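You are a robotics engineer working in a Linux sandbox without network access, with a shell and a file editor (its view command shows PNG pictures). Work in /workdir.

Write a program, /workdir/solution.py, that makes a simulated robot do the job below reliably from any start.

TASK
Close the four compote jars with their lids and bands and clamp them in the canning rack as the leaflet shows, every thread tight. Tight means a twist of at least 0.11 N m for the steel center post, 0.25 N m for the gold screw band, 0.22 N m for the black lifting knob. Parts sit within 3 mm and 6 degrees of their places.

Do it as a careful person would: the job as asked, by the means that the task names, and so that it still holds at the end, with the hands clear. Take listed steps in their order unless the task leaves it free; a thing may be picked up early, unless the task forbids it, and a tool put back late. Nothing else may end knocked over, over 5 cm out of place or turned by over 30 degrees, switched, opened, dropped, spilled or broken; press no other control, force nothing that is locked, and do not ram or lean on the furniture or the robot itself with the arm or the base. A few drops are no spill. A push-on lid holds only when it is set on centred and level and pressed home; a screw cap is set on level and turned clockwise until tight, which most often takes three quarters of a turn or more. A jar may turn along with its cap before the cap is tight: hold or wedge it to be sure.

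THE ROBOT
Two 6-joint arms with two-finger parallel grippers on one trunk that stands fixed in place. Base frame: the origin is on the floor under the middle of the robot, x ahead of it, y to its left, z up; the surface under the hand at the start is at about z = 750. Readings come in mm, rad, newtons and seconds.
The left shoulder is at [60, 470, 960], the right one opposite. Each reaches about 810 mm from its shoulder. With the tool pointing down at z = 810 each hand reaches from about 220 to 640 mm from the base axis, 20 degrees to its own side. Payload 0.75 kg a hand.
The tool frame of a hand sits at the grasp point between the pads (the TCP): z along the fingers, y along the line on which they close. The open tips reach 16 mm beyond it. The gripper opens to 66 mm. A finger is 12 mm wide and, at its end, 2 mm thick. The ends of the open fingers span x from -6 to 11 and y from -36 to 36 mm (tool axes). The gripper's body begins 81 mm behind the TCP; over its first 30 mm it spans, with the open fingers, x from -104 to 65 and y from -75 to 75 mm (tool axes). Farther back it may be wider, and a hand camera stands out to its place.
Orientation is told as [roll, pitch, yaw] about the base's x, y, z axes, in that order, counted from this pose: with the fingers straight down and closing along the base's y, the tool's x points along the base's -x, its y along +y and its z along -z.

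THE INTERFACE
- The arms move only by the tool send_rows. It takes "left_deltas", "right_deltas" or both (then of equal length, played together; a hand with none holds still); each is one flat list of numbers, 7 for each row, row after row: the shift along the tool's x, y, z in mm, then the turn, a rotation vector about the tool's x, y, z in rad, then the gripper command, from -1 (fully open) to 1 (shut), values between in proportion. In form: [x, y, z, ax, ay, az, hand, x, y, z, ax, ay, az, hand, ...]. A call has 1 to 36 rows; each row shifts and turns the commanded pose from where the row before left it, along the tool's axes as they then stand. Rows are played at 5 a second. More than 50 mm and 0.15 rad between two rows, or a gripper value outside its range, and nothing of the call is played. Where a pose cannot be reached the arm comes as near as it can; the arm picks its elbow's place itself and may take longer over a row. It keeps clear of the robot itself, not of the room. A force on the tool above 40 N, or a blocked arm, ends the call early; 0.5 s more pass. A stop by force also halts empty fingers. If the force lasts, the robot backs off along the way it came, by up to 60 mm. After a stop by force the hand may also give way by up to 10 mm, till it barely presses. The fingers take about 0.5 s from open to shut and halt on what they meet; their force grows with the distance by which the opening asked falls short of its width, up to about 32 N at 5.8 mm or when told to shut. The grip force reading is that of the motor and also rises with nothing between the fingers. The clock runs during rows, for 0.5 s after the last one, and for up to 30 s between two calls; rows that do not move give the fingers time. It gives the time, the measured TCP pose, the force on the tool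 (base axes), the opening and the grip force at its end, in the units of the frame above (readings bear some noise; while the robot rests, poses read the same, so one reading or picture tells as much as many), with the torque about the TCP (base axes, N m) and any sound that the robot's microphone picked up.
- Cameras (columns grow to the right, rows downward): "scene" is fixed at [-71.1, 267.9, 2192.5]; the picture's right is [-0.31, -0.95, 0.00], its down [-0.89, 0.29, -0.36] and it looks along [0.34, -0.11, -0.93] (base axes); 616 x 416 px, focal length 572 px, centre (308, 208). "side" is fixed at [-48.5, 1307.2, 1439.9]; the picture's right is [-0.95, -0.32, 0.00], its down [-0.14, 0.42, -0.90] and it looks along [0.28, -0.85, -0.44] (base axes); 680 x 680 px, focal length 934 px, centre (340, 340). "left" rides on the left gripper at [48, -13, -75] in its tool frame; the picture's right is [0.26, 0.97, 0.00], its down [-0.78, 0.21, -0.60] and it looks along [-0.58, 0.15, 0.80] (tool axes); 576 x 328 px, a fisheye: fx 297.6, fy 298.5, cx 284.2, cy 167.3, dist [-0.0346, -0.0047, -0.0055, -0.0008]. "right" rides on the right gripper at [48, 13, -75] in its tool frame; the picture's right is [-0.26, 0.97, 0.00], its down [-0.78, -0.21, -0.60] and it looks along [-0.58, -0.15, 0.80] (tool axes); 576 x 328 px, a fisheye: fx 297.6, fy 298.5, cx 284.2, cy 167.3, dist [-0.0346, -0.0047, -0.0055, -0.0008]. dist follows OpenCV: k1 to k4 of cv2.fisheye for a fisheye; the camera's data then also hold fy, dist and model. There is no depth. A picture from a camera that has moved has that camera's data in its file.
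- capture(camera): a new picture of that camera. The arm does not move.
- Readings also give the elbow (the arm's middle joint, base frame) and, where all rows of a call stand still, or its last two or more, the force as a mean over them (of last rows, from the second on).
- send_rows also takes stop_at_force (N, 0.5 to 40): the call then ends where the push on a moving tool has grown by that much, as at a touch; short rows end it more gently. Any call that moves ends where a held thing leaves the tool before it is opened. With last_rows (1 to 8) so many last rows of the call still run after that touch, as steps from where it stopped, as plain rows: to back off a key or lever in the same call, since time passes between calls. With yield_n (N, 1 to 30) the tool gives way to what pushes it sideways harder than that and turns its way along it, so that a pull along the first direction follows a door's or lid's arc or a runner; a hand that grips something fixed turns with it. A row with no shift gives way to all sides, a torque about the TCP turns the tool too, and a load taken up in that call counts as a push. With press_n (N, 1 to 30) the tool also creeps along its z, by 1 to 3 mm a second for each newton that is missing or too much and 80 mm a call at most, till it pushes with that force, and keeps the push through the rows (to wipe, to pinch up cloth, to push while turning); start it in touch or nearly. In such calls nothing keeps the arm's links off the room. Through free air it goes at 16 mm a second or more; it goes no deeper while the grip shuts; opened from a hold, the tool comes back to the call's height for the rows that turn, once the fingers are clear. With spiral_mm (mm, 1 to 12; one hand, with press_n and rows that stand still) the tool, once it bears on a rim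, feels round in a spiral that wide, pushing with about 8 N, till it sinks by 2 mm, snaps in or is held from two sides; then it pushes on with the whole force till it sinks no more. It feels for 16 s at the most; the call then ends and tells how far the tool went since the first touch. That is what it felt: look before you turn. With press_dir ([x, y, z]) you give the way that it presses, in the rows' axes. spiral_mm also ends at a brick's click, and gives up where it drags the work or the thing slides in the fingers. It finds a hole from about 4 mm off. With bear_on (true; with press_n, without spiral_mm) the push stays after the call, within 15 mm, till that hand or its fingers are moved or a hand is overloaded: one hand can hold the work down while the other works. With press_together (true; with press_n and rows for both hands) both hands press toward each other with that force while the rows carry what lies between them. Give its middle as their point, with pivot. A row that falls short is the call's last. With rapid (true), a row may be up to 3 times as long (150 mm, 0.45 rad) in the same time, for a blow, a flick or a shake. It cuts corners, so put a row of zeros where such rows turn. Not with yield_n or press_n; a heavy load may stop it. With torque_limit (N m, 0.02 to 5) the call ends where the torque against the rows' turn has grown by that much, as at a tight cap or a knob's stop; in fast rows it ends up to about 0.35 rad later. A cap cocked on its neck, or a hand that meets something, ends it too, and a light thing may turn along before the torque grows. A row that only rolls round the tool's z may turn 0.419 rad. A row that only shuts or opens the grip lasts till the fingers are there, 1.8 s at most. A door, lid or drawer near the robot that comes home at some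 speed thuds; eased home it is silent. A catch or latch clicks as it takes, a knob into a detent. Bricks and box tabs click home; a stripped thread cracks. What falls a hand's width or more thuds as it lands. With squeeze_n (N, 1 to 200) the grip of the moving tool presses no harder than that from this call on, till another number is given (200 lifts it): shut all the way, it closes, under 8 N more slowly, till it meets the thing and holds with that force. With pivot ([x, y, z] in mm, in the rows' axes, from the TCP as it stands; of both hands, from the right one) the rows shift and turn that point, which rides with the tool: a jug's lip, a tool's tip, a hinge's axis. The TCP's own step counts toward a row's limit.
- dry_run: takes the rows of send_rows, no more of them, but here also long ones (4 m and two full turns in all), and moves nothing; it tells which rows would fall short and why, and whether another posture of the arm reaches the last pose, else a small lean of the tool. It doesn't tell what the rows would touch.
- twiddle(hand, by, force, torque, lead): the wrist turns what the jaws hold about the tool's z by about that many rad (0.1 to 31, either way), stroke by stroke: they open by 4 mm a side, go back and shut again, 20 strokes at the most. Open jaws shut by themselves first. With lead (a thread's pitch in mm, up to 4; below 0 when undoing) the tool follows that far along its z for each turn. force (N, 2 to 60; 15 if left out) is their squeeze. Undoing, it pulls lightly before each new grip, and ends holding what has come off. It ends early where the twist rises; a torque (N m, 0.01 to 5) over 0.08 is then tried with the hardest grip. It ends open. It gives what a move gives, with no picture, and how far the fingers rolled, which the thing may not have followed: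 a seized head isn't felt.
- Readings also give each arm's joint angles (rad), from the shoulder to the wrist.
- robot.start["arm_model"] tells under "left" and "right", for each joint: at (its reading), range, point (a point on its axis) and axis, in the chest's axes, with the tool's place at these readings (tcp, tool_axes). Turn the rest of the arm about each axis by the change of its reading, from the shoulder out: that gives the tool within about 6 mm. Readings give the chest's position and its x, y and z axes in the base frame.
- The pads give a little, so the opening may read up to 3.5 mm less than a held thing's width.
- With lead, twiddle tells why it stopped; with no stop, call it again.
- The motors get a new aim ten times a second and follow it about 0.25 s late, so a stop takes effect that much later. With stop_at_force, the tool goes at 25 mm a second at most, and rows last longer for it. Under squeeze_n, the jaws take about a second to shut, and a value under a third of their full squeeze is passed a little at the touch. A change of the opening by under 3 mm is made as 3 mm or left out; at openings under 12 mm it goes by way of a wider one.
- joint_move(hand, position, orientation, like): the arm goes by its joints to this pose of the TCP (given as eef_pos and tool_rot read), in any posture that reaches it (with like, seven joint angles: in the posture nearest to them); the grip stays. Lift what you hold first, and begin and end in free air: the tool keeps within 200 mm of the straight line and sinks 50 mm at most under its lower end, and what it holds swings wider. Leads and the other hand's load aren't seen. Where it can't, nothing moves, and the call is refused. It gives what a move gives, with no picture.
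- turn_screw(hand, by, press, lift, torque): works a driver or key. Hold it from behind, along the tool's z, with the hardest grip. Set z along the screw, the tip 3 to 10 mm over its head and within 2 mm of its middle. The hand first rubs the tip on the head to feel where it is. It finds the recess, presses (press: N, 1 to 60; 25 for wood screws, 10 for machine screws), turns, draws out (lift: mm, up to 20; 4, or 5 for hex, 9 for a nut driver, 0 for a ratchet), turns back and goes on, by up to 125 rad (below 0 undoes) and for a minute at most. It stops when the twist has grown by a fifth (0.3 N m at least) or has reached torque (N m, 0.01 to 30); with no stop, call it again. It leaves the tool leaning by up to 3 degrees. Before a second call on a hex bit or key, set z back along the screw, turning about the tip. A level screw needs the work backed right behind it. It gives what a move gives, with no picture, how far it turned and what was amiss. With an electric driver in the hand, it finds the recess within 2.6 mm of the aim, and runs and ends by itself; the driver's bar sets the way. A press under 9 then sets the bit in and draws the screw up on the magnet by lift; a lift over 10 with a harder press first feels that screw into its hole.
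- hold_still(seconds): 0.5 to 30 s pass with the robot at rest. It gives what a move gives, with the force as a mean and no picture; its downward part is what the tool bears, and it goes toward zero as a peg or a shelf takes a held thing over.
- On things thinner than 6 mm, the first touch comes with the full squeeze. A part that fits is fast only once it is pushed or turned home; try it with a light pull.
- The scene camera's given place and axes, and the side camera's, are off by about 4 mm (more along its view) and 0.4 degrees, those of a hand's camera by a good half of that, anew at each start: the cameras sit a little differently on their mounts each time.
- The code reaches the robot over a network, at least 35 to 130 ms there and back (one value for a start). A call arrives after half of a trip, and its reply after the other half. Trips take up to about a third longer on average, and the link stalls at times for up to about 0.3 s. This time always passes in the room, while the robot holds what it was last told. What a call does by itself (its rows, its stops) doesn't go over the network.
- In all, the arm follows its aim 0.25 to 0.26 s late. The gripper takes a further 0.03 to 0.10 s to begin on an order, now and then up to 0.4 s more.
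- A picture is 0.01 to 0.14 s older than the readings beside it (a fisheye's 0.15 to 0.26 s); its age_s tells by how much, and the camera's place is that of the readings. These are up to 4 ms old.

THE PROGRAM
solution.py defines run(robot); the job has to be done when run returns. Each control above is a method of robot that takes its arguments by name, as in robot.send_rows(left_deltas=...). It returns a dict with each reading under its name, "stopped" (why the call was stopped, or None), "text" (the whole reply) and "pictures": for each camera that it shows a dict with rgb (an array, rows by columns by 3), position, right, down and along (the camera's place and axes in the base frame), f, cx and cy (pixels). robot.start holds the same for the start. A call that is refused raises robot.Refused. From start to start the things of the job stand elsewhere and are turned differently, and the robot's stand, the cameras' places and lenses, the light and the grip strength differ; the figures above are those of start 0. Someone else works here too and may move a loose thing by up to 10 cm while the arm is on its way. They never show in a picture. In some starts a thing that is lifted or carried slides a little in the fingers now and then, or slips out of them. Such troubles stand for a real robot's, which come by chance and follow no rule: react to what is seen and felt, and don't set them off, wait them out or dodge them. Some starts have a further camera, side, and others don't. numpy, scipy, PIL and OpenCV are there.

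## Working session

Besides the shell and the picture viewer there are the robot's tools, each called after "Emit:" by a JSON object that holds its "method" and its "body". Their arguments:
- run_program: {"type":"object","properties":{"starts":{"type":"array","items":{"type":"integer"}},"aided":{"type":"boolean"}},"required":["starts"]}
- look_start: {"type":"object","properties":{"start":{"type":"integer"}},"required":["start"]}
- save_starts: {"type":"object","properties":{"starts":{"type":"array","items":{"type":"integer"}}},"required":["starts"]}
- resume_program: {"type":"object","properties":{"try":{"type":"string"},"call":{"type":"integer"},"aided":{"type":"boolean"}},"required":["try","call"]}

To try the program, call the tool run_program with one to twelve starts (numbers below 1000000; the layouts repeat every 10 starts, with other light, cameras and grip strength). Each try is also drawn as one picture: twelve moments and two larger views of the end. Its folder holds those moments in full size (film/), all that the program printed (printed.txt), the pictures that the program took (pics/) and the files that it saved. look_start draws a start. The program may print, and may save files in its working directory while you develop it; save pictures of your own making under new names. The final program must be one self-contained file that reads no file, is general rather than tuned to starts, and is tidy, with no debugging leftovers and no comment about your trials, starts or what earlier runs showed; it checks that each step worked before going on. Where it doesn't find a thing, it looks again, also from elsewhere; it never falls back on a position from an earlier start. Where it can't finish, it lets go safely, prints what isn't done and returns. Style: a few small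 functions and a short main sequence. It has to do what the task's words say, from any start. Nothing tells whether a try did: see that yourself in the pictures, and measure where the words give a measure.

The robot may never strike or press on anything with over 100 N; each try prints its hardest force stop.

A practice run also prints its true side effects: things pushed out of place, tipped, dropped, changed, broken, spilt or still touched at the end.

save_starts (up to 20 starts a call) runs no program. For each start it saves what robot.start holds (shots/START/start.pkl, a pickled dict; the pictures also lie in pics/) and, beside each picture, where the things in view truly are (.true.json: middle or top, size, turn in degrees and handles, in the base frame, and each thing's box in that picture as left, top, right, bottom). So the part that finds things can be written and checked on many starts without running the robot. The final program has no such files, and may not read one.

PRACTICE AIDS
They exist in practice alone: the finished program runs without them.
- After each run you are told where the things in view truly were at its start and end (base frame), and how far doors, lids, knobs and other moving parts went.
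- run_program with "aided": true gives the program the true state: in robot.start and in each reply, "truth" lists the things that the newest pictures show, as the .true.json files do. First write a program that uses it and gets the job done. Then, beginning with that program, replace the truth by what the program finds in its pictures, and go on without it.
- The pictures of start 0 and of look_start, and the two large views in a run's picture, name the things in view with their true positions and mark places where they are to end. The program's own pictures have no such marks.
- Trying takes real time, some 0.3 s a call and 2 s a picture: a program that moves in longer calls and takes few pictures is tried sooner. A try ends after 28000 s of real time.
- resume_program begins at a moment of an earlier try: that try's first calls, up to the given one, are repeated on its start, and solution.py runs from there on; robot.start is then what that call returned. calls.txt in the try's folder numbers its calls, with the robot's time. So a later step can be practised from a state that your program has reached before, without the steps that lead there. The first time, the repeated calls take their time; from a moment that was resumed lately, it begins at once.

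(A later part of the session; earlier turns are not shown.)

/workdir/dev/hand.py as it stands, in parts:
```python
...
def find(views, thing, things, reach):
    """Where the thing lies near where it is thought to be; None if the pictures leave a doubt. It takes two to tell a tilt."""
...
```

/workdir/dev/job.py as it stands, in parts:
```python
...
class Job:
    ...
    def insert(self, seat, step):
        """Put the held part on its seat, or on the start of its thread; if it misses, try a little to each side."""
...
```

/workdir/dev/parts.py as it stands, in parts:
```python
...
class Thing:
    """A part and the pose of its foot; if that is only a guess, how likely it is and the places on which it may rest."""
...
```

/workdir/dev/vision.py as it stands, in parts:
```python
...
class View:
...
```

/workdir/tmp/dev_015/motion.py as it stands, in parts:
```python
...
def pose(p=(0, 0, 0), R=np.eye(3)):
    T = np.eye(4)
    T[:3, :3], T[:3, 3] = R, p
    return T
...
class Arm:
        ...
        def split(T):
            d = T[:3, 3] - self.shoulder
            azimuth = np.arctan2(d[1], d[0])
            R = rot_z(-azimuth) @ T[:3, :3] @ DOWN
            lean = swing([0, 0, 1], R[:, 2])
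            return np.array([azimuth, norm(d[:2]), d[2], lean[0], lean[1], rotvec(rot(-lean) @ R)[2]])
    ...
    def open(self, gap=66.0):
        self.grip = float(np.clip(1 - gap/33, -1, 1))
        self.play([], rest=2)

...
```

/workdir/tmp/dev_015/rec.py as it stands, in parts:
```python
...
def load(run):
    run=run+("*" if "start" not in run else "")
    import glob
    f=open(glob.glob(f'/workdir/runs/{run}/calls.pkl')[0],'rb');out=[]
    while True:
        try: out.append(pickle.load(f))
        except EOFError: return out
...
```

```bash
cd /workdir; sed -n 1,270p dev/job.py
```

```text
from hand import *

RACK = KINDS['rack']
ATTEMPTS = 4
LEANS = np.radians(np.arange(-52.5, 53, 7.5))

# In the leaflet's order: height of each part's seat in the rack, how far above its seat the part
# meets the assembly, how far it is screwed down, and the twist that makes it tight.
Step = namedtuple('Step', 'seat entry thread twist')
STEPS = {'post': Step(20.2, 7, 3, 0.11), 'jar': Step(5, 13.5, 0, 0), 'lid': Step(61, 6, 0, 0), 'band': Step(56.7, 18, 5, 0.25),
         'plate': Step(80.2, 36.3, 0, 0), 'collar': Step(95.2, 21.3, 0, 0), 'knob': Step(107.7, 8.8, 8, 0.22)}

def top_grip(kind):
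    """The tool's pose on an upright part, in the part's frame."""
    return pose([0, 0, kind.tips + 16], rot_z(-np.pi/2) @ DOWN) @ pose([-0.5, 0, 0])

def sits(found, seat, thread=0):
    D = inv(seat) @ found
    return norm(D[:2, 3]) < 4 and -2.3 < D[2, 3] < 2.3 + thread and D[2, 2] > 0.997

def is_apple(view, jar):
    """Whether the compote is yellow rather than purple."""
    P = np.array([(*xy, z) for xy in around(12) + around(12, 0.8) + around(5) for z in (15, 25, 35, 45, 55)])
    uv = view.pixels(apply(inv(view.T) @ jar.T, P))
    yellow = np.mean(colours(view.sample(view.rgb, uv[view.sees(uv)]))[:, 1])
    log('  yellow', yellow)
    return yellow > 0.15

class Job:
    def __init__(self, robot):
        self.robot = robot
        self.hands = [Hand(robot, side) for side in ('left', 'right')]
        self.rack, self.fitting, self.fitted, self.loose, self.phantoms = None, None, [], [], []
        self.shift, self.sightings, self.seat, self.lost = np.zeros(2), [], None, None

    def assembly(self):
        return [self.rack] + [Thing(t.kind, self.rack.T @ t.T) for t in self.fitted] if self.rack else []

    def around(self, but=None):
        return self.assembly() + [t for t in self.loose if t is not but]

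    def overview(self):
        """Move the arms aside and take the scene camera's picture."""
        for hand in self.hands:
            hand.park(self.around())
        return Plan(View(self.robot.capture(camera='scene')['pictures']['scene']), self.shift)

    def survey(self):
        """List the loose things that the scene camera shows."""
        plan = self.plan = self.overview()
        self.board, self.loose = plan.board + self.shift, []
        self.rack = self.rack or plan.find('rack', 1, [])[0]
        for name, kind in KINDS.items():
            if kind is not RACK:
                count = kind.count - sum(t.kind is kind for t in self.fitted)
                self.loose += plan.find(name, count, self.around() + [t for t in self.phantoms if t.kind is kind])
        log('survey', *[f'{t.kind.name}({t.centre[0]:.0f},{t.centre[1]:.0f}){t.score:.2f}' for t in self.loose])

    def study_rack(self, hand):
        """Look at the rack from several postures; gives what the joints read and where the rack appeared at each."""
        seen, rack = [], self.rack
        out = (rack.centre - hand.shoulder)*[1, 1, 0]
        for back, z, spin in ((20, 900, 1.2), (70, 900, 0), (20, 930, -1.2), (-10, 900, -2.4)):
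            hand.travel(hand.upright(hand.shoulder*[1, 1, 0] + unit(out)*(min(norm(out), 660) - back) + [0, 0, z], spin), self.around())
            view = hand.look()
            guesses = [rack.T @ pose(R=rot_z(a)) for a in (np.arange(-0.72, 0.8, 0.09) if not seen else [0])]
            fit = search([view], alone(RACK), guesses, [8, 8, 12, 0.08, 0.08, 0.1], 45)
            show(view, alone(RACK), fit, 'cal')
            if fit.share > 0.5:
                rack = Thing(RACK, fit.T @ pose(R=rot_z(-np.pi/2*np.round(yaw(inv(self.rack.T) @ fit.T)*2/np.pi))))
                seen.append((hand.side, hand.read, inv(hand.tool) @ rack.T, fit.spread))
        hand.park(self.around())
        if len(seen) < 2:
            raise Trouble('the rack was not found')
        return seen

    def calibrate(self, hands):
        """Find the errors of both arms' joint readings, and the rack's pose, that agree best with all looks at the rack."""
        self.sightings.append([look for hand in hands for look in self.study_rack(hand)])

        def misses(x):
            places, errors = x[12:].reshape(-1, 3), {hand.side: (hand, error) for hand, error in zip(self.hands, x[:12].reshape(2, 6))}
            return np.concatenate([x[:12]/np.tile([0.015, 0.025, 0.025, 0.05, 0.05, 0.05], 2)] + [
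                offset(inv(pose([*place[:2], BOARD], rot_z(place[2]))) @ errors[side][0].forward(q + errors[side][1]) @ S)
                / np.hypot(spread, [0.5]*3 + [0.003]*3) for place, looks in zip(places, self.sightings) for side, q, S, spread in looks])
        x = np.r_[np.zeros(12), np.tile([*self.rack.T[:2, 3], yaw(self.rack.T)], len(self.sightings))]
        x = least_squares(misses, x, loss='soft_l1', x_scale=[0.01]*12 + [3, 3, 0.01]*len(self.sightings)).x
        self.hands[0].error, self.hands[1].error = x[:6], x[6:12]
        self.rack = Thing(RACK, pose([*x[-3:-1], BOARD], rot_z(x[-1])))
        log('calibrated', np.degrees(x[:12]), x[12:], 'rms', np.sqrt(np.mean(misses(x)**2)), 'mount', *[hand.mount[:3, 3] for hand in hands])

    def spots(self, kind, things, keep_off=()):
        """Free places on the board for a thing of that kind, with the room about each."""
        low, high = self.board.min(0), self.board.max(0)
        edge = kind.radius if kind is RACK else min(kind.radius, 40) + 14
        xy = np.mgrid[low[0] + edge:high[0] - edge:12, low[1] + edge:high[1] - edge:12].reshape(2, -1).T
        circles = [(t.centre[:2], t.kind.radius) for t in things] + [(self.pin, 5)] + list(keep_off)
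        return xy, np.min([norm(xy - c, axis=1) - r for c, r in circles], 0) - kind.radius

    def plan_move(self, hand, thing, keep_off):
        """How this hand could bring the thing nearer to standing upright under the builder: a rank, the grasp and the thing's new pose."""
        kind, things = thing.kind, self.around(thing)
        xy, room = self.spots(kind, things, keep_off)
        far, own = norm(xy - self.builder.shoulder[:2], axis=1), norm(xy - hand.shoulder[:2], axis=1)
        inside = np.minimum(xy - self.board.min(0), self.board.max(0) - xy).min(1)
        cost = -np.minimum(room, 30) - 0.2*np.minimum(inside, 90) + 0.02*norm(xy - thing.centre[:2], axis=1)
        cost += 0.3*np.maximum(own - 560, 0) + 0.3*np.maximum(far - 560, 0)
        fits = (room > 8) & (own > 250) & (own < 700)
        gains = not self.stands_free(thing) or len(keep_off) > 0 or far < norm((thing.centre - self.builder.shoulder)[:2]) - 30
        handy = fits & (own > 360) & (own < 500) & (room > 20)
        stood = lambda T: level(thing.T, 0)[:3, :3]
        tipped = lambda angle: lambda T: rot(-T[:3, 1]*angle*np.sign(T[2, 0])) @ thing.T[:3, :3]
        ways = [(stood, fits & (far < 568) & (far > 250)), (stood, fits & gains & (own < 600))]
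        ways += [(tipped(angle), handy & (thing.tilt > angle + 0.1)) for angle in (1.8, 1.68, 1.55, 1.2)] + [(tipped(0), handy & (thing.tilt > 1.2))]
        grasps = hand.grasps(thing, things, LEANS)
        for rank, (turned, allowed) in enumerate(ways):
            options = [(T, turned(T)) for T in grasps]
            options = [(T, R) for T, R in options if (R @ inv(thing.T[:3, :3]) @ T[:3, 2])[2] < -0.42 and R[2, 2] > thing.T[2, 2] - 0.02 and (rank < 2 or abs(T[2, 0]) > 0.1)][:40]
            places = xy[allowed][np.argsort(cost[allowed])]
            for place in np.r_[places[:1], places[1::max(len(places)//14, 1)]]:
                for T, R in options:
                    W = self.put_pose(hand, thing, T, R, place, things)
                    if W is not None:
                        return rank, T, W
        return np.inf, None, None

    def move_aside(self, hand, thing, keep_off=()):
        """Move a thing that this hand has just seen, with the other hand if that does it better; gives the thing at its new place."""
        rank, T, W = self.plan_move(hand, thing, keep_off)
        if rank > 0 and self.plan_move(self.other(hand), thing, keep_off)[0] < rank:
            hand, thing = self.examine(thing, self.other(hand))
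            rank, T, W = self.plan_move(hand, thing, keep_off)
        if T is None:
            raise Trouble(f'there is no way to move the {thing.kind.name}')
        log('move aside', thing.kind.name, hand.side, rank, thing.centre, 'to', W[:3, 3], 'tilt', np.degrees(thing.tilt), 'new', np.degrees(np.arccos(W[2, 2].clip(-1, 1))), 'tool', T[:3, 2])
        hand.grasp(thing, T, self.around(thing))
        self.loose.remove(thing)
        self.loose.append(hand.set_down(W, self.around()))
        return self.loose[-1]

    def put_pose(self, hand, thing, T, R, place, things):
        """A pose for the thing at a place, turned so that the hand, holding it as at T, can put it there; or None."""
        grip, best = inv(thing.T) @ T, (np.inf, None)
        out = np.arctan2(*(place - hand.shoulder[:2])[::-1])
        yaws = out + np.array([-np.pi/2, np.pi/2]) - np.arctan2(R[1, 2], R[0, 2]) if abs(R[2, 2]) < 0.9 else np.arange(16)*np.pi/8
        for a in yaws:
            W = resting(thing.kind, rot_z(a) @ R, np.r_[place, BOARD])
            q = hand.inverse(W @ grip)
            cost = abs(q[5] - hand.inverse(T)[5])*0.3 + abs(q[3]) + 8*max(0.75 - q[2], 0) + 4*max(0.6 - q[4], 0)
            if cost < best[0] and q[2] > 0.56 and hand.allows(W @ grip) and clearance(W @ grip, thing.kind.opening, things, BOARD - 2) > 2:
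                best = cost, W
        return best[1]

    def other(self, hand):
        return self.hands[hand is self.hands[0]]

    def examine(self, thing, hand=None, twins=None):
        """The hand that is to deal with a loose thing, and the thing as that hand sees it, apart from the rack and from its twins."""
        far = lambda hand: norm((thing.centre - hand.shoulder)[:2])
        hand = hand or (self.builder if far(self.builder) < 600 else min(self.hands, key=far))
        self.other(hand).park(self.around())
        hand.grip, views = -1.0, []
        for view in hand.views(thing, self.around(thing)):
            if norm((thing.centre - self.rack.centre)[:2]) < RACK.radius + thing.kind.radius + 40*bool(twins):
                self.track(hand)
                view.ignore(self.group(), self.rack.T)
            for twin in twins or []:
                view.cover(twin.points)
            views.append(view)
            found = find(views, thing, self.assembly(), 30 if twins is None else 45)
            if found:
                self.loose = [t for t in self.loose if t is not thing and t.apart([found.centre]) > 0] + [found]
                return hand, found
        self.phantoms.append(thing)
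        raise Trouble(f'the {thing.kind.name} is not where it was seen')

    def stands_free(self, thing):
        return thing.tilt < 0.12 and thing.T[2, 3] < BOARD + 4 and self.rack.apart([thing.T[:3, 3]]) > thing.kind.radius - 3

    def floors(self, xy):
        """Heights at which a thing may have come to rest there."""
        tops = [t.T[2, 3] + t.kind.bulk[0][1] for t in self.assembly()]
        near = norm(xy - self.rack.centre[:2]) < RACK.radius + 50
        return np.arange(BOARD, max(tops) + 8, 11) if near else [TABLE, BOARD, BOARD + 11]

    def seek(self, lost):
        """Look for a lost thing where the scene has changed and where it was last seen; gives the hand that sees it, and the thing."""
        self.loose = [t for t in self.loose if t.kind is not lost.kind or norm(t.centre - lost.centre) > 10]
        plan, twins = self.overview(), [t for t in self.around() if t.kind is lost.kind and t.score > 0.1]
        guesses = plan.changes(self.plan, lost, self.floors) + plan.find(lost.kind.name, 1, self.around())
        places = [np.r_[lost.centre[:2], z] for z in self.floors(lost.centre[:2])]
        guesses.insert(1, Thing(lost.kind, pose(places[len(places)//2]), 0, places))
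        log('lost', lost.kind.name, lost.centre, *[f'{g.centre.round()}{g.score:.2f}' for g in guesses])
        for guess in guesses:
            try:
                return self.examine(guess, twins=twins)
            except Trouble as trouble:
                print(trouble)
        raise Trouble(f'the {lost.kind.name} is nowhere to be seen')

    def retrieve(self):
        """Find the part that has gone astray, and stand it on the board unless it has come down on a seat of its own."""
        hand, self.lost = self.seek(self.lost)
        found = inv(self.rack.T) @ self.lost.T
        for seat in self.seats(self.lost, hand.view) if self.lost.kind is self.fitting else []:
            if sits(found, seat, STEPS[self.fitting.name].thread):
                self.loose.remove(self.lost)
                self.lost, self.seat = None, pose(seat[:3, 3], rot_z(yaw(found)))
                return
        for _ in range(5):
            if self.stands_free(self.lost) and self.lost.T[2, 3] > BOARD - 5:
                self.lost, self.phantoms = None, []
                return
            self.lost = self.move_aside(hand, self.lost)
            hand, self.lost = self.examine(self.lost)
        raise Trouble(f'the {self.lost.kind.name} does not stand up')

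    def fetch(self, kind):
        """Have the builder take a thing of that kind from straight above; gives the seat that it is meant for."""
        self.survey()
        thing = min((t for t in self.loose if t.kind is kind), key=lambda t: norm(t.centre - self.builder.shoulder) - 3000*min(t.score, 0.15))
        for _ in range(6):
            hand, thing = self.examine(thing)
            grasps = hand.grasps(thing, self.around(thing), [0]) if hand is self.builder and thing.tilt < 0.12 else []
            if grasps:
                seats = self.seats(thing, hand.view)
                if not seats:
                    raise Trouble(f'there is no place left for this {kind.name}')
                hand.grasp(thing, grasps[0], self.around(thing))
                self.loose.remove(thing)
                return seats[0]
            thing = self.move_aside(hand, thing)
        raise Trouble(f'the {kind.name} could not be brought within reach')

    def seats(self, thing, view):
        """The free places for the thing, in the rack's frame: blueberry jars front and back, apple jars left and right."""
        kind, z = thing.kind, STEPS[thing.kind.name].seat
        seats = [pose([0, 0, z])] if kind.count == 1 else [pose([*xy, z], rot_z(k*np.pi/2)) for k, xy in enumerate(around(POCKET))]
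        if kind.name == 'jar':
            seats = seats[int(is_apple(view, thing))::2]
        stacks = [(seat, self.stack(seat)) for seat in seats]
        return [pose([*stack[-1].T[:2, 3], z]) if stack else seat for seat, stack in stacks if not any(t.kind is kind for t in stack)]

    def stack(self, seat):
        """The fitted parts that share the seat's axis."""
        return [t for t in self.fitted if norm(t.T[:2, 3] - seat[:2, 3]) < 20]

    def group(self):
        return alone(RACK) + [(t.kind.shape, t.T) for t in self.fitted]

    def track(self, hand, part=None):
        """Update the rack's pose from the hand's last picture, in which the held thing or another part may hide it."""
        view, group, was, sigma = hand.view, self.group(), level(self.rack.T, BOARD), [2, 2, 0.7, 0.004, 0.004, 0.03]
        screens = [(hand.held.kind.shape, hand.tool @ hand.held.T)] if hand.held else [(part.kind.shape, part.T)] if part else []
        fit = search([view], group, [was], sigma, 0, screens)
        if fit.share < 0.55:
            guesses = [was @ pose(R=rot_z(a)) for a in np.arange(-0.3, 0.31, 0.06)]
            other = search([view], group, guesses, sigma, 25, screens)
            fit = other if other.count > 1.15*fit.count + 5 else fit
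        log('  rack', offset(inv(self.rack.T) @ fit.T)*[1, 1, 1, 57, 57, 57], fit.share, fit.count, 'at', fit.T[:3, 3], np.degrees(rotvec(fit.T[:3, :3])))
        show(view, group, fit, 'rack', screens)
        if fit.share > 0.4 and fit.count > 30:
            self.rack.T = fit.T

    def prepare(self):
        """Find the things, calibrate both arms and choose the one that is to build."""
        self.rack = None
        self.survey()
        self.builder, rough = min(self.hands, key=lambda hand: norm(self.rack.centre - hand.shoulder)), self.rack
        self.calibrate(self.hands)
```

```bash
cd /workdir; sed -n 270,520p dev/job.py; cat dev/harness.py dev/dbg.py dev/state.py dev/rec.py dev/replay.py dev/views.py dev/sm.sh dev/ev.py tmp/ed.py tmp/t54.py
```

```text
        self.calibrate(self.hands)
        self.shift = self.rack.centre[:2] - rough.centre[:2]
        self.survey()
        self.pin = next(t for t in self.loose if t.kind.name == 'post').centre[:2]

    def stretch(self, xy):
        """How far the builder must reach for the farthest pocket, with the rack at xy."""
        pockets = np.array(around(POCKET)) @ self.rack.T[:2, :2].T
        return np.max([norm(xy + p - self.builder.shoulder[:2], axis=-1) for p in pockets], 0)

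    def bring_rack(self):
        """Clear a lane and slide the rack along it, by its stud, till every pocket can be reached from straight above."""
        hand = self.builder
        while self.stretch(self.rack.centre[:2]) > 582:
            self.survey()
            here, xy = self.rack.centre[:2], self.spots(RACK, [])[0]
            xy = xy[self.stretch(xy) < 570]
            lanes = np.linspace(here, xy, 14)
            gaps = lambda centre, radius: norm(lanes - centre, axis=2) - RACK.radius - radius
            in_way = np.array([g.min(0) < np.minimum(g[0] - 2, 10) for g in (gaps(t.centre[:2], t.kind.radius) for t in self.loose)])
            best = np.argmin(in_way.sum(0) + 0.01*norm(xy - here, axis=1) + 99*(gaps(self.pin, 10.5).min(0) < 14))
            log('lane', here, xy[best], [t.kind.name for t, b in zip(self.loose, in_way[:, best]) if b])
            if in_way[:, best].any():
                self.move_aside(*self.examine(self.loose[in_way[:, best].argmax()]), [(c, RACK.radius + 8) for c in lanes[:, best]])
                continue
            hand.grasp(self.rack, hand.grasps(self.rack, self.loose, LEANS)[0], self.loose)
            T, shift = hand.tool, np.r_[xy[best] - here, 0]
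            hand.go(*[pose(shift*k) @ T for k in (0.35, 0.7, 1 + 8/norm(shift))], step=10, free=False)
            log('dragged', hand.tool[:3, 3] - T[:3, 3], shift, hand.force, hand.gap, hand.reply['stopped'])
            hand.check_hold()
            self.rack = Thing(RACK, level(hand.tool @ hand.held.T, BOARD))
            hand.release()
            self.calibrate([hand])

    def room(self, T, kind, seat):
        """How far the builder's open hand at T stays from all that is not under the seat."""
        axis = (self.rack.T @ seat)[:2, 3]
        return clearance(T, kind.opening, [t for t in self.around() if norm(t.centre[:2] - axis) > 15], BOARD)

    def stroke(self, kind, seat):
        """The widest span of roll angles over which the hand is clear while it holds a part on its seat."""
        hand, angles = self.builder, np.arange(-2.65, 2.66, 0.05)
        q = hand.inverse(hand.within_reach(self.rack.T @ seat @ top_grip(kind)))
        blocked = np.flatnonzero([True] + [self.room(hand.forward([*q[:5], a]), kind, seat) < 2 for a in angles] + [True])
        k = np.diff(blocked).argmax()
        return angles[blocked[k]], angles[blocked[k + 1] - 2]

    def turned(self, kind, seat, grip):
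        """The seat, turned as suits the part and leaves room for a hand with that grip; for a thread, to the start of a stroke."""
        hand, start = self.builder, STEPS[kind.name].twist and self.stroke(kind, seat)[0]

        def cost(S):
            T = hand.within_reach(self.rack.T @ S @ grip)
            if STEPS[kind.name].twist:
                return abs(hand.inverse(T)[5] - start - step/2)
            return 99*(not hand.allows(T)) - min(self.room(T, kind, seat), 7) + 0.3*norm(rotvec(T[:3, :3] @ DOWN))
        step = kind.period or np.pi/36
        return min((seat @ pose(R=rot_z(a)) for a in np.arange(0, 2*np.pi - 0.01, step)), key=cost)

    def over(self, seat, height):
        """The tool's pose with the held part that high over its seat."""
        return self.rack.T @ lift(seat, height) @ inv(self.builder.held.T)

    def standing(self, seat):
        """Where the held part's foot is, counted from its seat."""
        return offset(inv(self.rack.T @ seat) @ self.builder.tool @ self.builder.held.T)*[1, 1, 1, 57.3, 57.3, 57.3]

    def lower(self, seat, step):
        """From just over its entry, lower the held part as far as it goes; True if that is home, or the start of its thread."""
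        hand = self.builder
        hand.sink(self.standing(seat)[2] - step.entry + 2.5)
        log('  enter', self.standing(seat), hand.force)
        for _ in range(14):
            was = self.standing(seat)[2]
            if was > step.thread + 4:
                hand.step(self.over(seat, max(was - 6, step.thread)), hand.held.T[2, 3])
                log('  down', self.standing(seat), hand.force)
            if self.standing(seat)[2] > was - 1.5:
                hand.press(2)
                log('  press', self.standing(seat), hand.force)
            if self.standing(seat)[2] > was - 1:
                break
        hand.check_hold()
        return self.standing(seat)[2] < step.thread + min((step.entry - step.thread)/2 + 0.3, 4)

    def caught(self, seat, step):
        """Give the held part its first stroke and try its thread with a light pull; it stays put if the thread has caught."""
        hand = self.builder
        if not step.twist or hand.held.kind.name == 'band':
            return True
        hand.twist(self.stroke(hand.held.kind, seat)[1], step.twist)
        was = hand.tool[2, 3]
        hand.step(lift(hand.tool, 8))
        log('  pull', hand.tool[2, 3] - was, self.standing(seat), hand.force)
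        return hand.tool[2, 3] - was < 3

    def insert(self, seat, step):
        """Put the held part on its seat, or on the start of its thread; if it misses, try a little to each side."""
        hand, kind = self.builder, self.builder.held.kind
        hand.travel(self.over(seat, step.entry + 20), self.around())
        for k, side in enumerate([(0, 0)]*3 + around(1.0) + around(1.8, np.pi/4)):
            aside = pose([*side, 0]) @ seat
            for within, short in ((2, (4, 9)), (0.5 if kind.count == 1 else 0.7, (2, 5.5)))[k > 0:]:
                hand.weigh_up(hand.look())
                if hand.held.T[2, 2] > -0.985 or abs(hand.held.T[2, 3] - kind.tips - 16) > 7:
                    raise Trouble(f'the {kind.name} has slid in the fingers')
                self.track(hand)
                ok = hand.settle(self.over(aside, step.entry), hand.held.T[2, 3], within, short)
                log('  lined up', k, ok, self.standing(aside))
                hand.check_hold()
            if self.lower(aside, step) and self.caught(seat, step):
                return
            hand.go(lift(hand.tool, step.entry + 10 - self.standing(seat)[2]), self.over(aside, step.entry + 10), step=8)
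        raise Trouble(f'the {kind.name} does not go onto its seat')

    def sight(self, kind, seat):
        """Look at a part that should be on its seat, and at the rack under it; its pose in the rack, or None if it is not there."""
        view, sigma = self.builder.look(), [1.5, 1.5, 1, 0.01, 0.01, 0.08]
        self.track(self.builder, Thing(kind, self.rack.T @ seat))
        screens = [(t.kind.shape, t.T) for t in self.assembly()]
        fit = search([view], alone(kind), [self.rack.T @ seat], sigma, 0, screens)
        if fit.share < 0.8*kind.clear:
            guesses = [self.rack.T @ seat @ pose([0, 0, z], rot_z(a)) for a in np.arange(0, kind.period + 0.01, 0.15) for z in (-3, 0, 3)]
            other = search([view], alone(kind), guesses, sigma, 4, screens)
            fit = other if other.share > fit.share + 0.08 else fit
        log('  sighted', kind.name, offset(inv(self.rack.T @ seat) @ fit.T)*[1, 1, 1, 57, 57, 57], fit.share, fit.count)
        show(view, alone(kind), fit, 'sight', screens)
        return inv(self.rack.T) @ fit.T if fit.share > 0.6*kind.clear else None

    def look_again(self, kind, seat):
        """Like sight, but from above and from one side after another."""
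        hand = self.builder
        for spin in (0, 1.2, -1.2):
            hand.travel(hand.upright(apply(self.rack.T @ seat, [0, 0, kind.height + 45]), spin), self.around())
            found = self.sight(kind, seat)
            if found is not None:
                return found
        self.seat, self.lost = None, Thing(kind, self.rack.T @ seat)
        raise Trouble(f'the {kind.name} is not on its seat')

    def regrip(self, kind, roll):
        """Let go of a part that is on its thread, roll back and take it again, centred by sight."""
        hand = self.builder
        seat = pose([*self.seat[:2, 3], self.seat[2, 3] + self.standing(self.seat)[2]])
        hand.held = None
        hand.relax()
        hand.open(kind.opening)
        back = hand.read[5] - roll + 0.1
        hand.follow([hand.q - [0, 0, 0, 0, 0, back - (back % kind.period if kind.period else 0.1)]])
        facing = rot_z(yaw(inv(self.rack.T) @ hand.tool @ inv(top_grip(kind))))
        found = self.sight(kind, pose(seat[:3, 3], facing))
        if found is None:
            raise Trouble(f'the {kind.name} is not seen between the fingers')
        W = self.rack.T @ pose(found[:3, 3], facing)
        hand.close_on(Thing(kind, W), W @ top_grip(kind))

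    def screw(self, kind, step):
        """Turn the part on the seat, stroke by stroke, till it is tight."""
        hand, (start, end) = self.builder, self.stroke(kind, self.seat)
        if not hand.held:
            found = self.look_again(kind, lift(self.seat, step.thread/2))
            part = Thing(kind, self.rack.T @ self.turned(kind, found, top_grip(kind)))
            hand.grasp(part, part.T @ top_grip(kind), self.around())
        for stroke in range(16):
            if hand.read[5] > end - 0.6:
                self.regrip(kind, start)
            hand.press(1)
            tight = hand.twist(end, step.twist)
            log('  stroke', stroke, tight, self.standing(self.seat), hand.gap, hand.reply['stopped'])
            hand.check_hold()
            if tight:
                return
        raise Trouble(f'the {kind.name} does not get tight')

    def accept(self, kind, step):
        """Let go of the part and see that it sits where it should."""
        hand, seat, found = self.builder, self.seat, None
        if hand.held:
            seat = pose(seat[:3, 3], rot_z(yaw(inv(self.rack.T) @ hand.tool @ hand.held.T)))
            hand.release()
            found = self.sight(kind, seat)
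        if found is None or not sits(found, seat):
            found = self.look_again(kind, seat)
        if not sits(found, seat):
            if not step.twist:
                self.seat, self.lost = None, Thing(kind, self.rack.T @ found)
            raise Trouble(f'the {kind.name} does not sit right')
        self.fitted.append(Thing(kind, pose([*found[:2, 3]*(kind.count > 1), step.seat], rot_z(yaw(found)))))
        for part in self.stack(seat):
            part.T[:2, 3] = self.fitted[-1].T[:2, 3]
        self.phantoms, self.seat = [], None

    def fit(self, name):
        """Fetch a part of that kind and fit it, or go on with the one that is on the seat already."""
        hand, kind, step = self.builder, KINDS[name], STEPS[name]
        log('=== fit', name)
        self.fitting = kind
        if self.seat is None:
            if name == 'plate':  # it will hide the rack, so the rack is sighted beforehand from the same posture
                hand.travel(self.rack.T @ pose([0, 0, step.seat + step.entry + kind.tips + 20], DOWN), self.around())
                hand.look()
                self.track(hand)
            seat = self.fetch(kind)
            seat = self.turned(kind, seat, inv(hand.held.T))
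            log('  room', self.room(self.over(seat, 0), kind, seat))
            self.insert(seat, step)
            self.seat = seat
        if step.twist:
            self.screw(kind, step)
        self.accept(kind, step)

    def let_go(self):
        """Free both hands: a part that is on its seat stays there, any other is put on the board."""
        for hand in self.hands:
            if hand.held and hand.held.kind is not RACK and (self.seat is None or hand is not self.builder):
                try:
                    hand.lost = self.put_away(hand)
                except Trouble as trouble:
                    print(trouble)
                if hand.held:
                    hand.lost = Thing(hand.held.kind, hand.tool @ hand.held.T)
            if hand.lost and hand.lost.kind is not RACK and self.seat is None:
                self.lost = hand.lost
            hand.lost = None
            if not hand.parked:
                hand.release()

    def put_away(self, hand):
        thing, things = Thing(hand.held.kind, hand.tool @ hand.held.T), self.around()
        xy, room = self.spots(thing.kind, things)
        cost = -np.minimum(room, 25) + 0.3*np.abs(norm(xy - hand.shoulder[:2], axis=1) - 470).clip(80)
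        for place in xy[np.argsort(cost)[:200:4]]:
            W = self.put_pose(hand, thing, hand.tool, level(thing.T, 0)[:3, :3], place, things)
            if W is not None:
                return hand.set_down(W, things)

    def attempt(self, action, *arguments):
        """Do a step of the job; where it goes wrong, let go, find what has gone astray and begin it anew."""
        for k in range(ATTEMPTS):
            try:
                if self.lost:
                    self.retrieve()
                return action(*arguments)
            except (Trouble, self.robot.Refused) as trouble:
                print(f'{trouble}: trying again')
                log('!!!', trouble)
                self.phantoms = self.phantoms if k % 3 < 2 else []
                self.let_go()
        raise Trouble('a step failed again and again')
"""dev only: drops parts on purpose to practise the recovery; logs the truth beside each find"""
import numpy as np, job as J, hand as H, dbg
from dbg import log
from views import kindof
def truths(reply,name): return [v for v in (reply.get('truth') or []) if kindof(v['name'])==name]
def watch(robot):
    f0=J.find; look0=H.Hand.look; last={}
    def look(self):
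        r=self.robot; view=look0(self); last['o']=r.last; return view
    def find(view,thing,things,reach):
        t=f0(view,thing,things,reach); c=(t or thing).centre
        tr=sorted(truths(last['o'],thing.kind.name),key=lambda v:np.linalg.norm(np.array(v['centre'])-c))
        if tr: log('  FIND',thing.kind.name,None if t is None else f'{t.centre.round()} t{np.degrees(t.tilt):.0f}','TRUE',tr[0]['centre'],'t',tr[0]['tilt'],'' if t is not None and np.linalg.norm(np.array(tr[0]['centre'])-c)<13 and abs(np.degrees(t.tilt)-tr[0]['tilt'])<10 else 'WRONG')
        return t
    J.find=find;H.Hand.look=look
class Dropper:
    def __init__(s,robot,rng):
        s.rng=rng; s.armed=None; tr0=H.Hand.trace
        def trace(self,poses,**o):
            if s.armed is None or not self.held or self.held.kind.name!=s.armed[0] or len(poses)<4: return tr0(self,poses,**o)
            k=max(int(round(s.armed[1]*len(poses))),3); s.armed=None
            tr0(self,poses[:k],rest=0); log('DROP',self.held.kind.name,k,len(poses),(self.tool@self.held.T)[:3,3])
            self.open(min(self.gap+12,66)); self.shut(); self.reply['text']+=' left the tool'; self.aim=None
            return False
        H.Hand.trace=trace
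    def arm(s,name): s.armed=(name,min(s.rng.uniform(0.35,1.1),1))
"""development-only logging"""
import numpy as np, cv2, os
robot=None; count=[0]
def fmt(x):
    if isinstance(x,(float,np.floating)): return f'{x:.2f}'
    if isinstance(x,np.ndarray): return '['+' '.join(f'{v:.1f}' if abs(v)>=9.95 else f'{v:.2f}' for v in x.ravel())+']'
    return str(x)
def log(*a):
    if robot is not None: robot.log(*map(fmt,a))
def show(view,group,fit,tag,screens=()):
    if robot is None: return
    from vision import edges,inv,apply
    T=inv(view.T)@fit.T;P,D=edges(group,T,[(s,inv(view.T)@S) for s,S in screens]);uv=view.pixels(apply(T,P))
    im=cv2.resize((255*(view.rgb/255.)**.8).astype(np.uint8),None,fx=2,fy=2,interpolation=cv2.INTER_CUBIC)
    for q in uv[view.sees(uv)]: cv2.circle(im,tuple(np.round(q*2+.5).astype(int).tolist()),1,(0,255,0),-1)
    im=im[::-1,::-1,::-1].copy();cv2.putText(im,f'{robot.n} {tag} {fit.share:.2f}',(300,24),0,.9,(255,255,0),2)
    os.makedirs('fits',exist_ok=True);cv2.imwrite(f'fits/{robot.n:04d}_{tag}.jpg',im,[cv2.IMWRITE_JPEG_QUALITY,85])
"""dev only: checkpoints of the job's state, for resume_program"""
import pickle,os,glob
def save(job,robot,tag):
    keep=[(o,o.robot,getattr(o,'view',None)) for o in [job]+job.hands]
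    for o,_,_ in keep: o.robot=None; o.view=None
    os.makedirs('state',exist_ok=True); pickle.dump(job,open(f'state/{robot.n:04d}_{tag}.pkl','wb'))
    for o,r,v in keep: o.robot=r; o.view=v
def load_state(path):
    from parts import KINDS
    class K:
        def __new__(cls,*a): return KINDS[a[0]]
    class U(pickle.Unpickler):
        def find_class(s,m,n): return K if n=='Kind' else super().find_class(m,n)
    return U(open(path,'rb')).load()
def restore(robot,run,n):
    job=load_state(glob.glob(f'/workdir/runs/{run}/state/{n:04d}_*.pkl')[0])
    for o in [job]+job.hands: o.robot=robot
    robot.n=n
    for k,x in dict(seat=None,lost=None,fitting=None,sightings=[]).items():
        if not hasattr(job,k): setattr(job,k,x)
    for h in job.hands:
        for k,x in dict(lost=None,width=0).items():
            if not hasattr(h,k): setattr(h,k,x)
    return job
"""records every call of the robot for offline study"""
import pickle,time,sys,builtins
import numpy as np
np.set_printoptions(precision=2,suppress=True,linewidth=200)
class Rec:
    def __init__(s,robot):
        s._r=robot; s.start=robot.start; s.Refused=robot.Refused; s.calls=[]; s.n=0; s.f=open('log.txt','w'); s.extra={}; s.t0=time.time()
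        s.pk=open('calls.pkl','wb'); pickle.dump(('start',{},robot.start,None),s.pk)
    def __getattr__(s,name):
        def f(**k):
            t=time.time()
            o=getattr(s._r,name)(**k); s.n+=1; s.last=o
            pickle.dump((name,k,o,dict(s.extra)),s.pk); s.pk.flush()
            return o
        return f
    def log(s,*a):
        print(f'[{s.n}]',*a,*([f't={time.time()-s.t0:.0f}'] if str(a[0]).startswith('===') else []),file=s.f,flush=True)
def load(run):
    run=run+("*" if "start" not in run else "")
    import glob
    f=open(glob.glob(f'/workdir/runs/{run}/calls.pkl')[0],'rb');out=[]
    while True:
        try: out.append(pickle.load(f))
        except EOFError: return out
def notes(o):
    return [l for l in o['text'].split('\n') if not l.startswith(('left','right','chest','time_s','stops so'))] or ''
"""dev only: play a run's recorded replies back to the program, from a checkpoint on"""
import sys,glob,os; sys.path.insert(0,'/workdir/dev')
from job import *; from rec import load; import dbg,state
class End(Exception): pass
class Replay:
    Refused=type('Refused',(Exception,),{})
    def __init__(s,run,last=10**9,quiet=False): s.c=load(run);s.start=s.c[0][2];s.n=0;s.last=last;s.quiet=quiet
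    def __getattr__(s,name):
        def f(**k):
            if s.n>=s.last or s.n+1>=len(s.c): raise End
            s.n+=1;assert s.c[s.n][0]==name,(s.n,name,s.c[s.n][0]);return s.c[s.n][2]
        return f
    def log(s,*a):
        if not s.quiet: print(f'[{s.n}]',*a)
def replay(run,first,last,quiet=False):
    r=dbg.robot=Replay(run,last,quiet);os.makedirs('/workdir/tmp/rp',exist_ok=True);os.chdir('/workdir/tmp/rp')
    sts=[os.path.basename(f)[:-4].split('_') for f in sorted(glob.glob(f'/workdir/runs/{run}/state/*.pkl'))]
    sts=[(int(n),t) for n,t in sts if t!='prepared'];k=max(i for i,(n,t) in enumerate(sts) if n<=first)
    job=state.restore(r,run,sts[k][0])
    try:
        for n,t in sts[k:]: job.attempt(job.fit,t)
    except End: pass
    return job
"""dev only: calibrated hand-camera views of a run, with the truth beside them"""
import sys; sys.path.insert(0,'/workdir/dev')
from job import *; from rec import load; import pickle,glob,os,state
def views(run,first=0,last=10**9):
    c=load(run)
    sts={int(os.path.basename(f)[:4]):f for f in glob.glob(f'/workdir/runs/{run}/state/*.pkl')}
    out=[];lastr=c[0][2];cur=None
    for i,(n,k,o,e) in enumerate(c):
        if 'left_eef_pos' in o: lastr=o
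        if i in sts: cur=state.load_state(sts[i])
        if n=='capture' and k['camera']!='scene' and cur is not None and first<=i<=last:
            h=next(h for h in cur.hands if h.side==k['camera']);h.note(lastr)
            v=View(o['pictures'][h.side]);v.tool=h.tool;v.T=h.tool@h.mount;mask_fingers(v,h.mount,h.gap)
            v.i,v.run,v.side,v.gap,v.truth,v.builder=i,run,h.side,h.gap,o.get('truth'),h.side==cur.builder.side
            v.rack=cur.rack.T.copy()
            out.append(v)
    return out
def kindof(name):
    for k in('lid','band','plate','collar','post','knob','jar'):
        if k in name: return k
#!/bin/bash
# summary of a run's log: dev/sm.sh 015_start60 [first last]
awk -v a=${2:-0} -v b=${3:-99999} '{n=substr($1,2)+0} n>=a&&n<=b' /workdir/runs/$1/log.txt | grep 'DROP\|FIND\|!!!\|GAVE\|move aside\|=== \|\] lost\|Error\|File' | sed 's/  */ /g;s/\. / /g;s/\.\]/]/g' | cut -c1-${W:-150}
"""dev only: stops and sounds of runs"""
import sys,glob,os; sys.path.insert(0,'/workdir/dev')
from rec import *
for r in sorted(glob.glob('/workdir/runs/'+sys.argv[1]+'*')):
    r=os.path.basename(r);c=load(r)
    for i,(n,k,o,e) in enumerate(c[1:],1):
        ex=[l[:110] for l in notes(o) if l.strip() and 'torque grew' not in l and n!='capture' and not l.startswith(('truth','hardest'))]
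        if ex: print(r,i,n,ex)
def sub(path,old,new):
    s=open(path).read(); assert s.count(old)==1,(path,old,s.count(old)); open(path,'w').write(s.replace(old,new))
def between(path,a,b,new):
    s=open(path).read(); i=s.index(a); j=s.index(b,i) if b else len(s); open(path,'w').write(s[:i]+new+s[j:])
m,v,p,h,j,sv=[f'/workdir/dev/{n}.py' for n in ('motion','vision','parts','hand','job','survey')]
import sys; sys.path.insert(0,'/workdir/dev')
from views import *
import hand as H,time
from multiprocessing import Pool
cv2.setNumThreads(1)
D=pickle.load(open('/workdir/tmp/find_set.pkl','rb'))
def one(n):
    d=D[n];v=View(d['pic']);v.T=d['T'];v.free=d['free'];k=KINDS[d['name']];c=np.array(d['true']['centre']);L=[]
    H.log=lambda *a:L.append(a[-2:]);t0=time.time()
    t=find(v,Thing(k,pose([*(c[:2]+np.random.default_rng(n).normal(0,5,2)),BOARD])),[],60)
    return d['name'],d['run'],d['i'],None if t is None else (t.centre-c,np.degrees(t.tilt)),d['true']['tilt'],L,time.time()-t0
if __name__=='__main__':
  R=Pool(2).map(one,[n for n in range(len(D)) if len(sys.argv)<2 or D[n]['name'] in sys.argv[1:]])
  for name in KINDS:
    r=[x for x in R if x[0]==name]
    if not r: continue
    print(name,len(r),'upright share',np.percentile([x[5][0][0] for x in r if x[4]<3],[0,10,50,90]).round(2),'time',np.mean([x[6] for x in r]).round(2))
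    for x in r:
        if x[3] is None or norm(x[3][0][:2])>9 or abs(x[3][0][2])>4.5 or abs(x[3][1]-x[4])>6: print('   ',x[1][-2:],x[2],x[3] and (x[3][0].round(1),round(x[3][1])),x[4],[(round(float(a),2),b) for a,b in x[5]])
```

```bash
cd /workdir; cat > tmp/t54.py <<'E'
import sys; sys.path.insert(0,'/workdir/dev')
from views import *
import hand as H,time
from multiprocessing import Pool
cv2.setNumThreads(1)
D=pickle.load(open('/workdir/tmp/find_set.pkl','rb'))
def one(n):
    d=D[n];v=View(d['pic']);v.T=d['T'];v.free=d['free'];k=KINDS[d['name']];c=np.array(d['true']['centre']);L=[]
    H.log=lambda *a:L.append(a[3:]);t0=time.time()
    t=find([v],Thing(k,pose([*(c[:2]+np.random.default_rng(n).normal(0,5,2)),BOARD])),[],30)
    return d['name'],d['run'],d['i'],None if t is None else (t.centre-c,np.degrees(t.tilt)),d['true']['tilt'],L,time.time()-t0
if __name__=='__main__':
  R=Pool(2).map(one,[n for n in range(len(D)) if len(sys.argv)<2 or D[n]['name'] in sys.argv[1:]])
  for name in KINDS:
    r=[x for x in R if x[0]==name]
    if not r: continue
    print(name,len(r),'upright share',np.percentile([float(x[5][0][0].split()[-2]) for x in r if x[4]<3],[0,10,50,90]).round(2),'time',np.mean([x[6] for x in r]).round(2),'tilted',sum(x[4]>=3 for x in r))
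    for x in r:
        if (x[3] is None and x[4]<3) or x[3] is not None and (norm(x[3][0][:2])>9 or abs(x[3][0][2])>4.5 or abs(x[3][1]-x[4])>6): print('   ',x[1][-2:],x[2],x[3] and (x[3][0].round(1),round(x[3][1])),x[4],x[5])
E
OMP_NUM_THREADS=1 python3 tmp/t54.py 2>&1 | cut -c1-220
```

```text
plate 11 upright share [0.89 0.89 0.92 0.95] time 0.26 tilted 0
band 55 upright share [0.85 0.88 0.94 0.96] time 0.16 tilted 6
    45 626 (array([-10.1,  -1.7,   1.1]), 0) 0 [('[ 441. -159.  763.] t0 0.95 56;', '[ 436. -162.  788.] t180 0.25 -58;')]
    45 662 (array([-9.7, -0.6,  1. ]), 0) 0 [('[ 450. -168.  763.] t0 0.95 45;', '[ 450. -168.  783.] t180 0.55 -5;')]
    45 763 (array([-10.6,  -0.8,   1.5]), 1) 0 [('[ 504. -266.  763.] t1 0.91 48;', '[ 502. -267.  771.] t180 0.25 -58;')]
lid 61 upright share [0.68 0.77 0.79 0.81] time 0.14 tilted 10
    41 425 None 0 [('[ 505. -273.  762.] t0 0.70 12;', '[ 505. -273.  782.] t180 0.46 -16;')]
    43 390 None 0 [('[ 339. -271.  760.] t0 0.70 11;', '[ 340. -270.  778.] t180 0.46 -17;')]
    45 313 (array([-9.5, -0.5,  0.5]), 0) 0 [('[ 536. -179.  763.] t0 0.79 19;', '[ 536. -179.  781.] t180 0.57 2;')]
    51 30 None 0 [('[ 506. -274.  761.] t0 0.68 10;', '[ 506. -273.  780.] t180 0.45 -18;')]
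collar 14 upright share [0.84 0.85 0.94 0.95] time 0.07 tilted 1
knob 15 upright share [0.52 0.56 0.59 0.63] time 0.29 tilted 2
jar 63 upright share [0.5  0.59 0.66 0.76] time 0.21 tilted 6
    42 198 None 0 [('[482.  40. 761.] t0 0.53 20;',)]
    45 99 (array([-9.4,  1.8, -2.9]), 0) 0 [('[285. 344. 759.] t0 0.62 37;',)]
    45 127 (array([-9.6, -2.6, -2.1]), 0) 0 [('[316. 520. 760.] t0 0.77 66;',)]
    48 399 None 0 [('[528. 378. 762.] t1 0.54 22;',)]
    48 488 None 0 [('[550. 446. 762.] t1 0.50 13;',)]
    48 633 None 0 [('[522. 437. 763.] t1 0.54 22;',)]
Traceback (most recent call last):
  File "/workdir/tmp/t54.py", line 17, in <module>
    print(name,len(r),'upright share',np.percentile([float(x[5][0][0].split()[-2]) for x in r if x[4]<3],[0,10,50,90]).round(2),'time',np.mean([x[6] for x in r]).round(2),'tilted',sum(x[4]>=3 for x in r))
                                      ~~~~~~~~~~~~~^^^^^^^^^^^^^^^^^^^^^^^^^^^^^^^^^^^^^^^^^^^^^^^^^^^^^^^^^^^^^^^^^^^
IndexError: index -1 is out of bounds for axis 0 with size 0
```

```bash
cd /workdir; head -40 runs/015_start68/log.txt | cut -c1-200; ls runs/015_start68/fits | head -20; ls runs
```

```text
[2] travel left [140.0 710.0 1020.0] top 1020.00 err [-0.81 -1.43 0.97] None
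[4] travel right [140.0 -710.0 1020.0] top 1047.23 err [-2.54 2.11 0.60] None
[5] survey plate(371,594)0.58 band(334,46)0.70 band(466,6)0.70 band(514,-203)0.64 band(412,-142)0.62 lid(591,-87)0.68 lid(321,-109)0.65 lid(621,33)0.65 lid(305,-201)0.35 collar(459,330)0.59 knob(584,-
[6] travel left [495.1 189.9 900.0] top 1020.97 err [-1.15 0.61 -2.78] None
[8] travel left [453.1 216.9 900.0] top 900.00 err [-0.49 -0.34 -8.48] None
[10] travel left [495.1 189.9 930.0] top 930.00 err [0.98 0.54 -0.83] None
[12] travel left [520.4 173.6 900.0] top 929.17 err [-0.08 1.40 -1.10] None
[15] travel left [140.0 710.0 1020.0] top 1020.00 err [0.23 -2.81 3.13] None
[17] travel right [425.7 55.2 900.0] top 1020.60 err [-3.85 0.27 -4.89] None
[19] travel right [397.2 14.2 900.0] top 900.00 err [-1.84 1.45 -3.91] None
[21] travel right [425.7 55.2 930.0] top 930.00 err [0.11 0.45 -5.46] None
[23] travel right [442.9 79.8 900.0] top 924.54 err [0.72 1.21 1.78] None
[26] travel right [140.0 -710.0 1020.0] top 1020.00 err [-1.42 2.41 5.15] None
[26]   print the rack was not found: trying again
[26] !!! the rack was not found
[27] survey plate(371,594)0.58 band(334,46)0.70 band(466,6)0.69 band(514,-203)0.64 band(412,-142)0.62 lid(591,-87)0.68 lid(621,33)0.65 lid(321,-109)0.65 lid(305,-201)0.35 collar(459,330)0.59 knob(584,
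[28] travel left [495.1 189.9 900.0] top 1023.13 err [0.04 -3.32 0.37] None
[30] travel left [453.1 216.9 900.0] top 900.37 err [0.18 2.40 -7.70] None
[32] travel left [495.1 189.9 930.0] top 930.00 err [1.56 2.29 0.44] None
[34] travel left [520.4 173.6 900.0] top 930.44 err [0.04 0.65 0.06] None
[37] travel left [140.0 710.0 1020.0] top 1020.00 err [0.35 -0.45 4.19] None
[39] travel right [425.7 55.2 900.0] top 1025.15 err [1.02 1.42 -0.94] None
[41] travel right [397.2 14.2 900.0] top 900.00 err [-1.39 -2.80 -18.0] None
[43] travel right [425.7 55.2 930.0] top 930.00 err [0.92 -0.42 -1.87] None
[45] travel right [442.9 79.8 900.0] top 928.13 err [0.50 -0.61 -0.10] None
[48] travel right [140.0 -710.0 1020.0] top 1020.00 err [2.52 0.50 7.92] None
[48] calibrated [0.88 -0.07 0.08 -2.17 1.22 -2.61 -0.70 -0.02 0.97 0.37 2.16 -4.50] [514.6 181.3 0.01] rms 0.71 mount [49.0 -12.6 -75.3] [47.9 14.3 -76.9]
[49] survey plate(373,597)0.58 band(336,49)0.70 band(468,9)0.70 band(516,-201)0.64 band(414,-139)0.62 lid(594,-85)0.68 lid(624,35)0.65 lid(323,-107)0.65 lid(307,-199)0.36 collar(462,332)0.59 knob(587,
[50] survey plate(373,597)0.58 band(336,49)0.70 band(468,9)0.70 band(516,-201)0.64 band(414,-139)0.62 lid(594,-85)0.68 lid(323,-107)0.65 lid(624,35)0.65 lid(307,-199)0.36 collar(462,332)0.59 knob(587,
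[50] lane [514.6 181.3] [496.1 183.3] []
[51] travel left [515.3 180.9 827.3] top 1024.14 err [-1.84 -1.91 -0.41] None
[52]   again [0.46 -0.19 0.77] 0.94 206
[53]     settled 1
[61]     settled 7
[62]   gripped True 5.10 [0.11 0.11 36.1] [1.50 -1.20 0.20]
[63] dragged [-20.2 7.34 0.08] [-18.5 2.02 0.00] [7.70 -4.50 -1.30] 5.10 None
[67] travel left [478.3 199.3 900.0] top 900.00 err [2.33 -0.92 4.79] None
[69] travel left [436.3 226.4 900.0] top 904.79 err [0.21 0.66 1.48] None
[71] travel left [478.3 199.3 930.0] top 930.00 err [-2.08 1.87 -4.13] None
[73] travel left [503.5 183.0 900.0] top 925.87 err [-0.16 -1.40 1.39] None
0007_cal.jpg
0009_cal.jpg
0011_cal.jpg
0013_cal.jpg
0018_cal.jpg
0020_cal.jpg
0022_cal.jpg
0024_cal.jpg
0029_cal.jpg
0031_cal.jpg
0033_cal.jpg
0035_cal.jpg
0040_cal.jpg
0042_cal.jpg
0044_cal.jpg
0046_cal.jpg
0052_pre.jpg
0068_cal.jpg
0070_cal.jpg
0072_cal.jpg
002_start0
003_start7
004_start8
005_start8
006_start1
006_start11
006_start14
007_start18
008_start11
008_start12
008_start6
009_start1
009_start8
010_start1
010_start14
011_start21
011_start22
011_start25
011_start26
011_start29
011_start30
012_start26
013_start40
013_start41
013_start42
013_start43
013_start44
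013_start45
013_start46
013_start47
013_start48
013_start49
014_start51
014_start54
015_start60
015_start63
015_start67
015_start68
```

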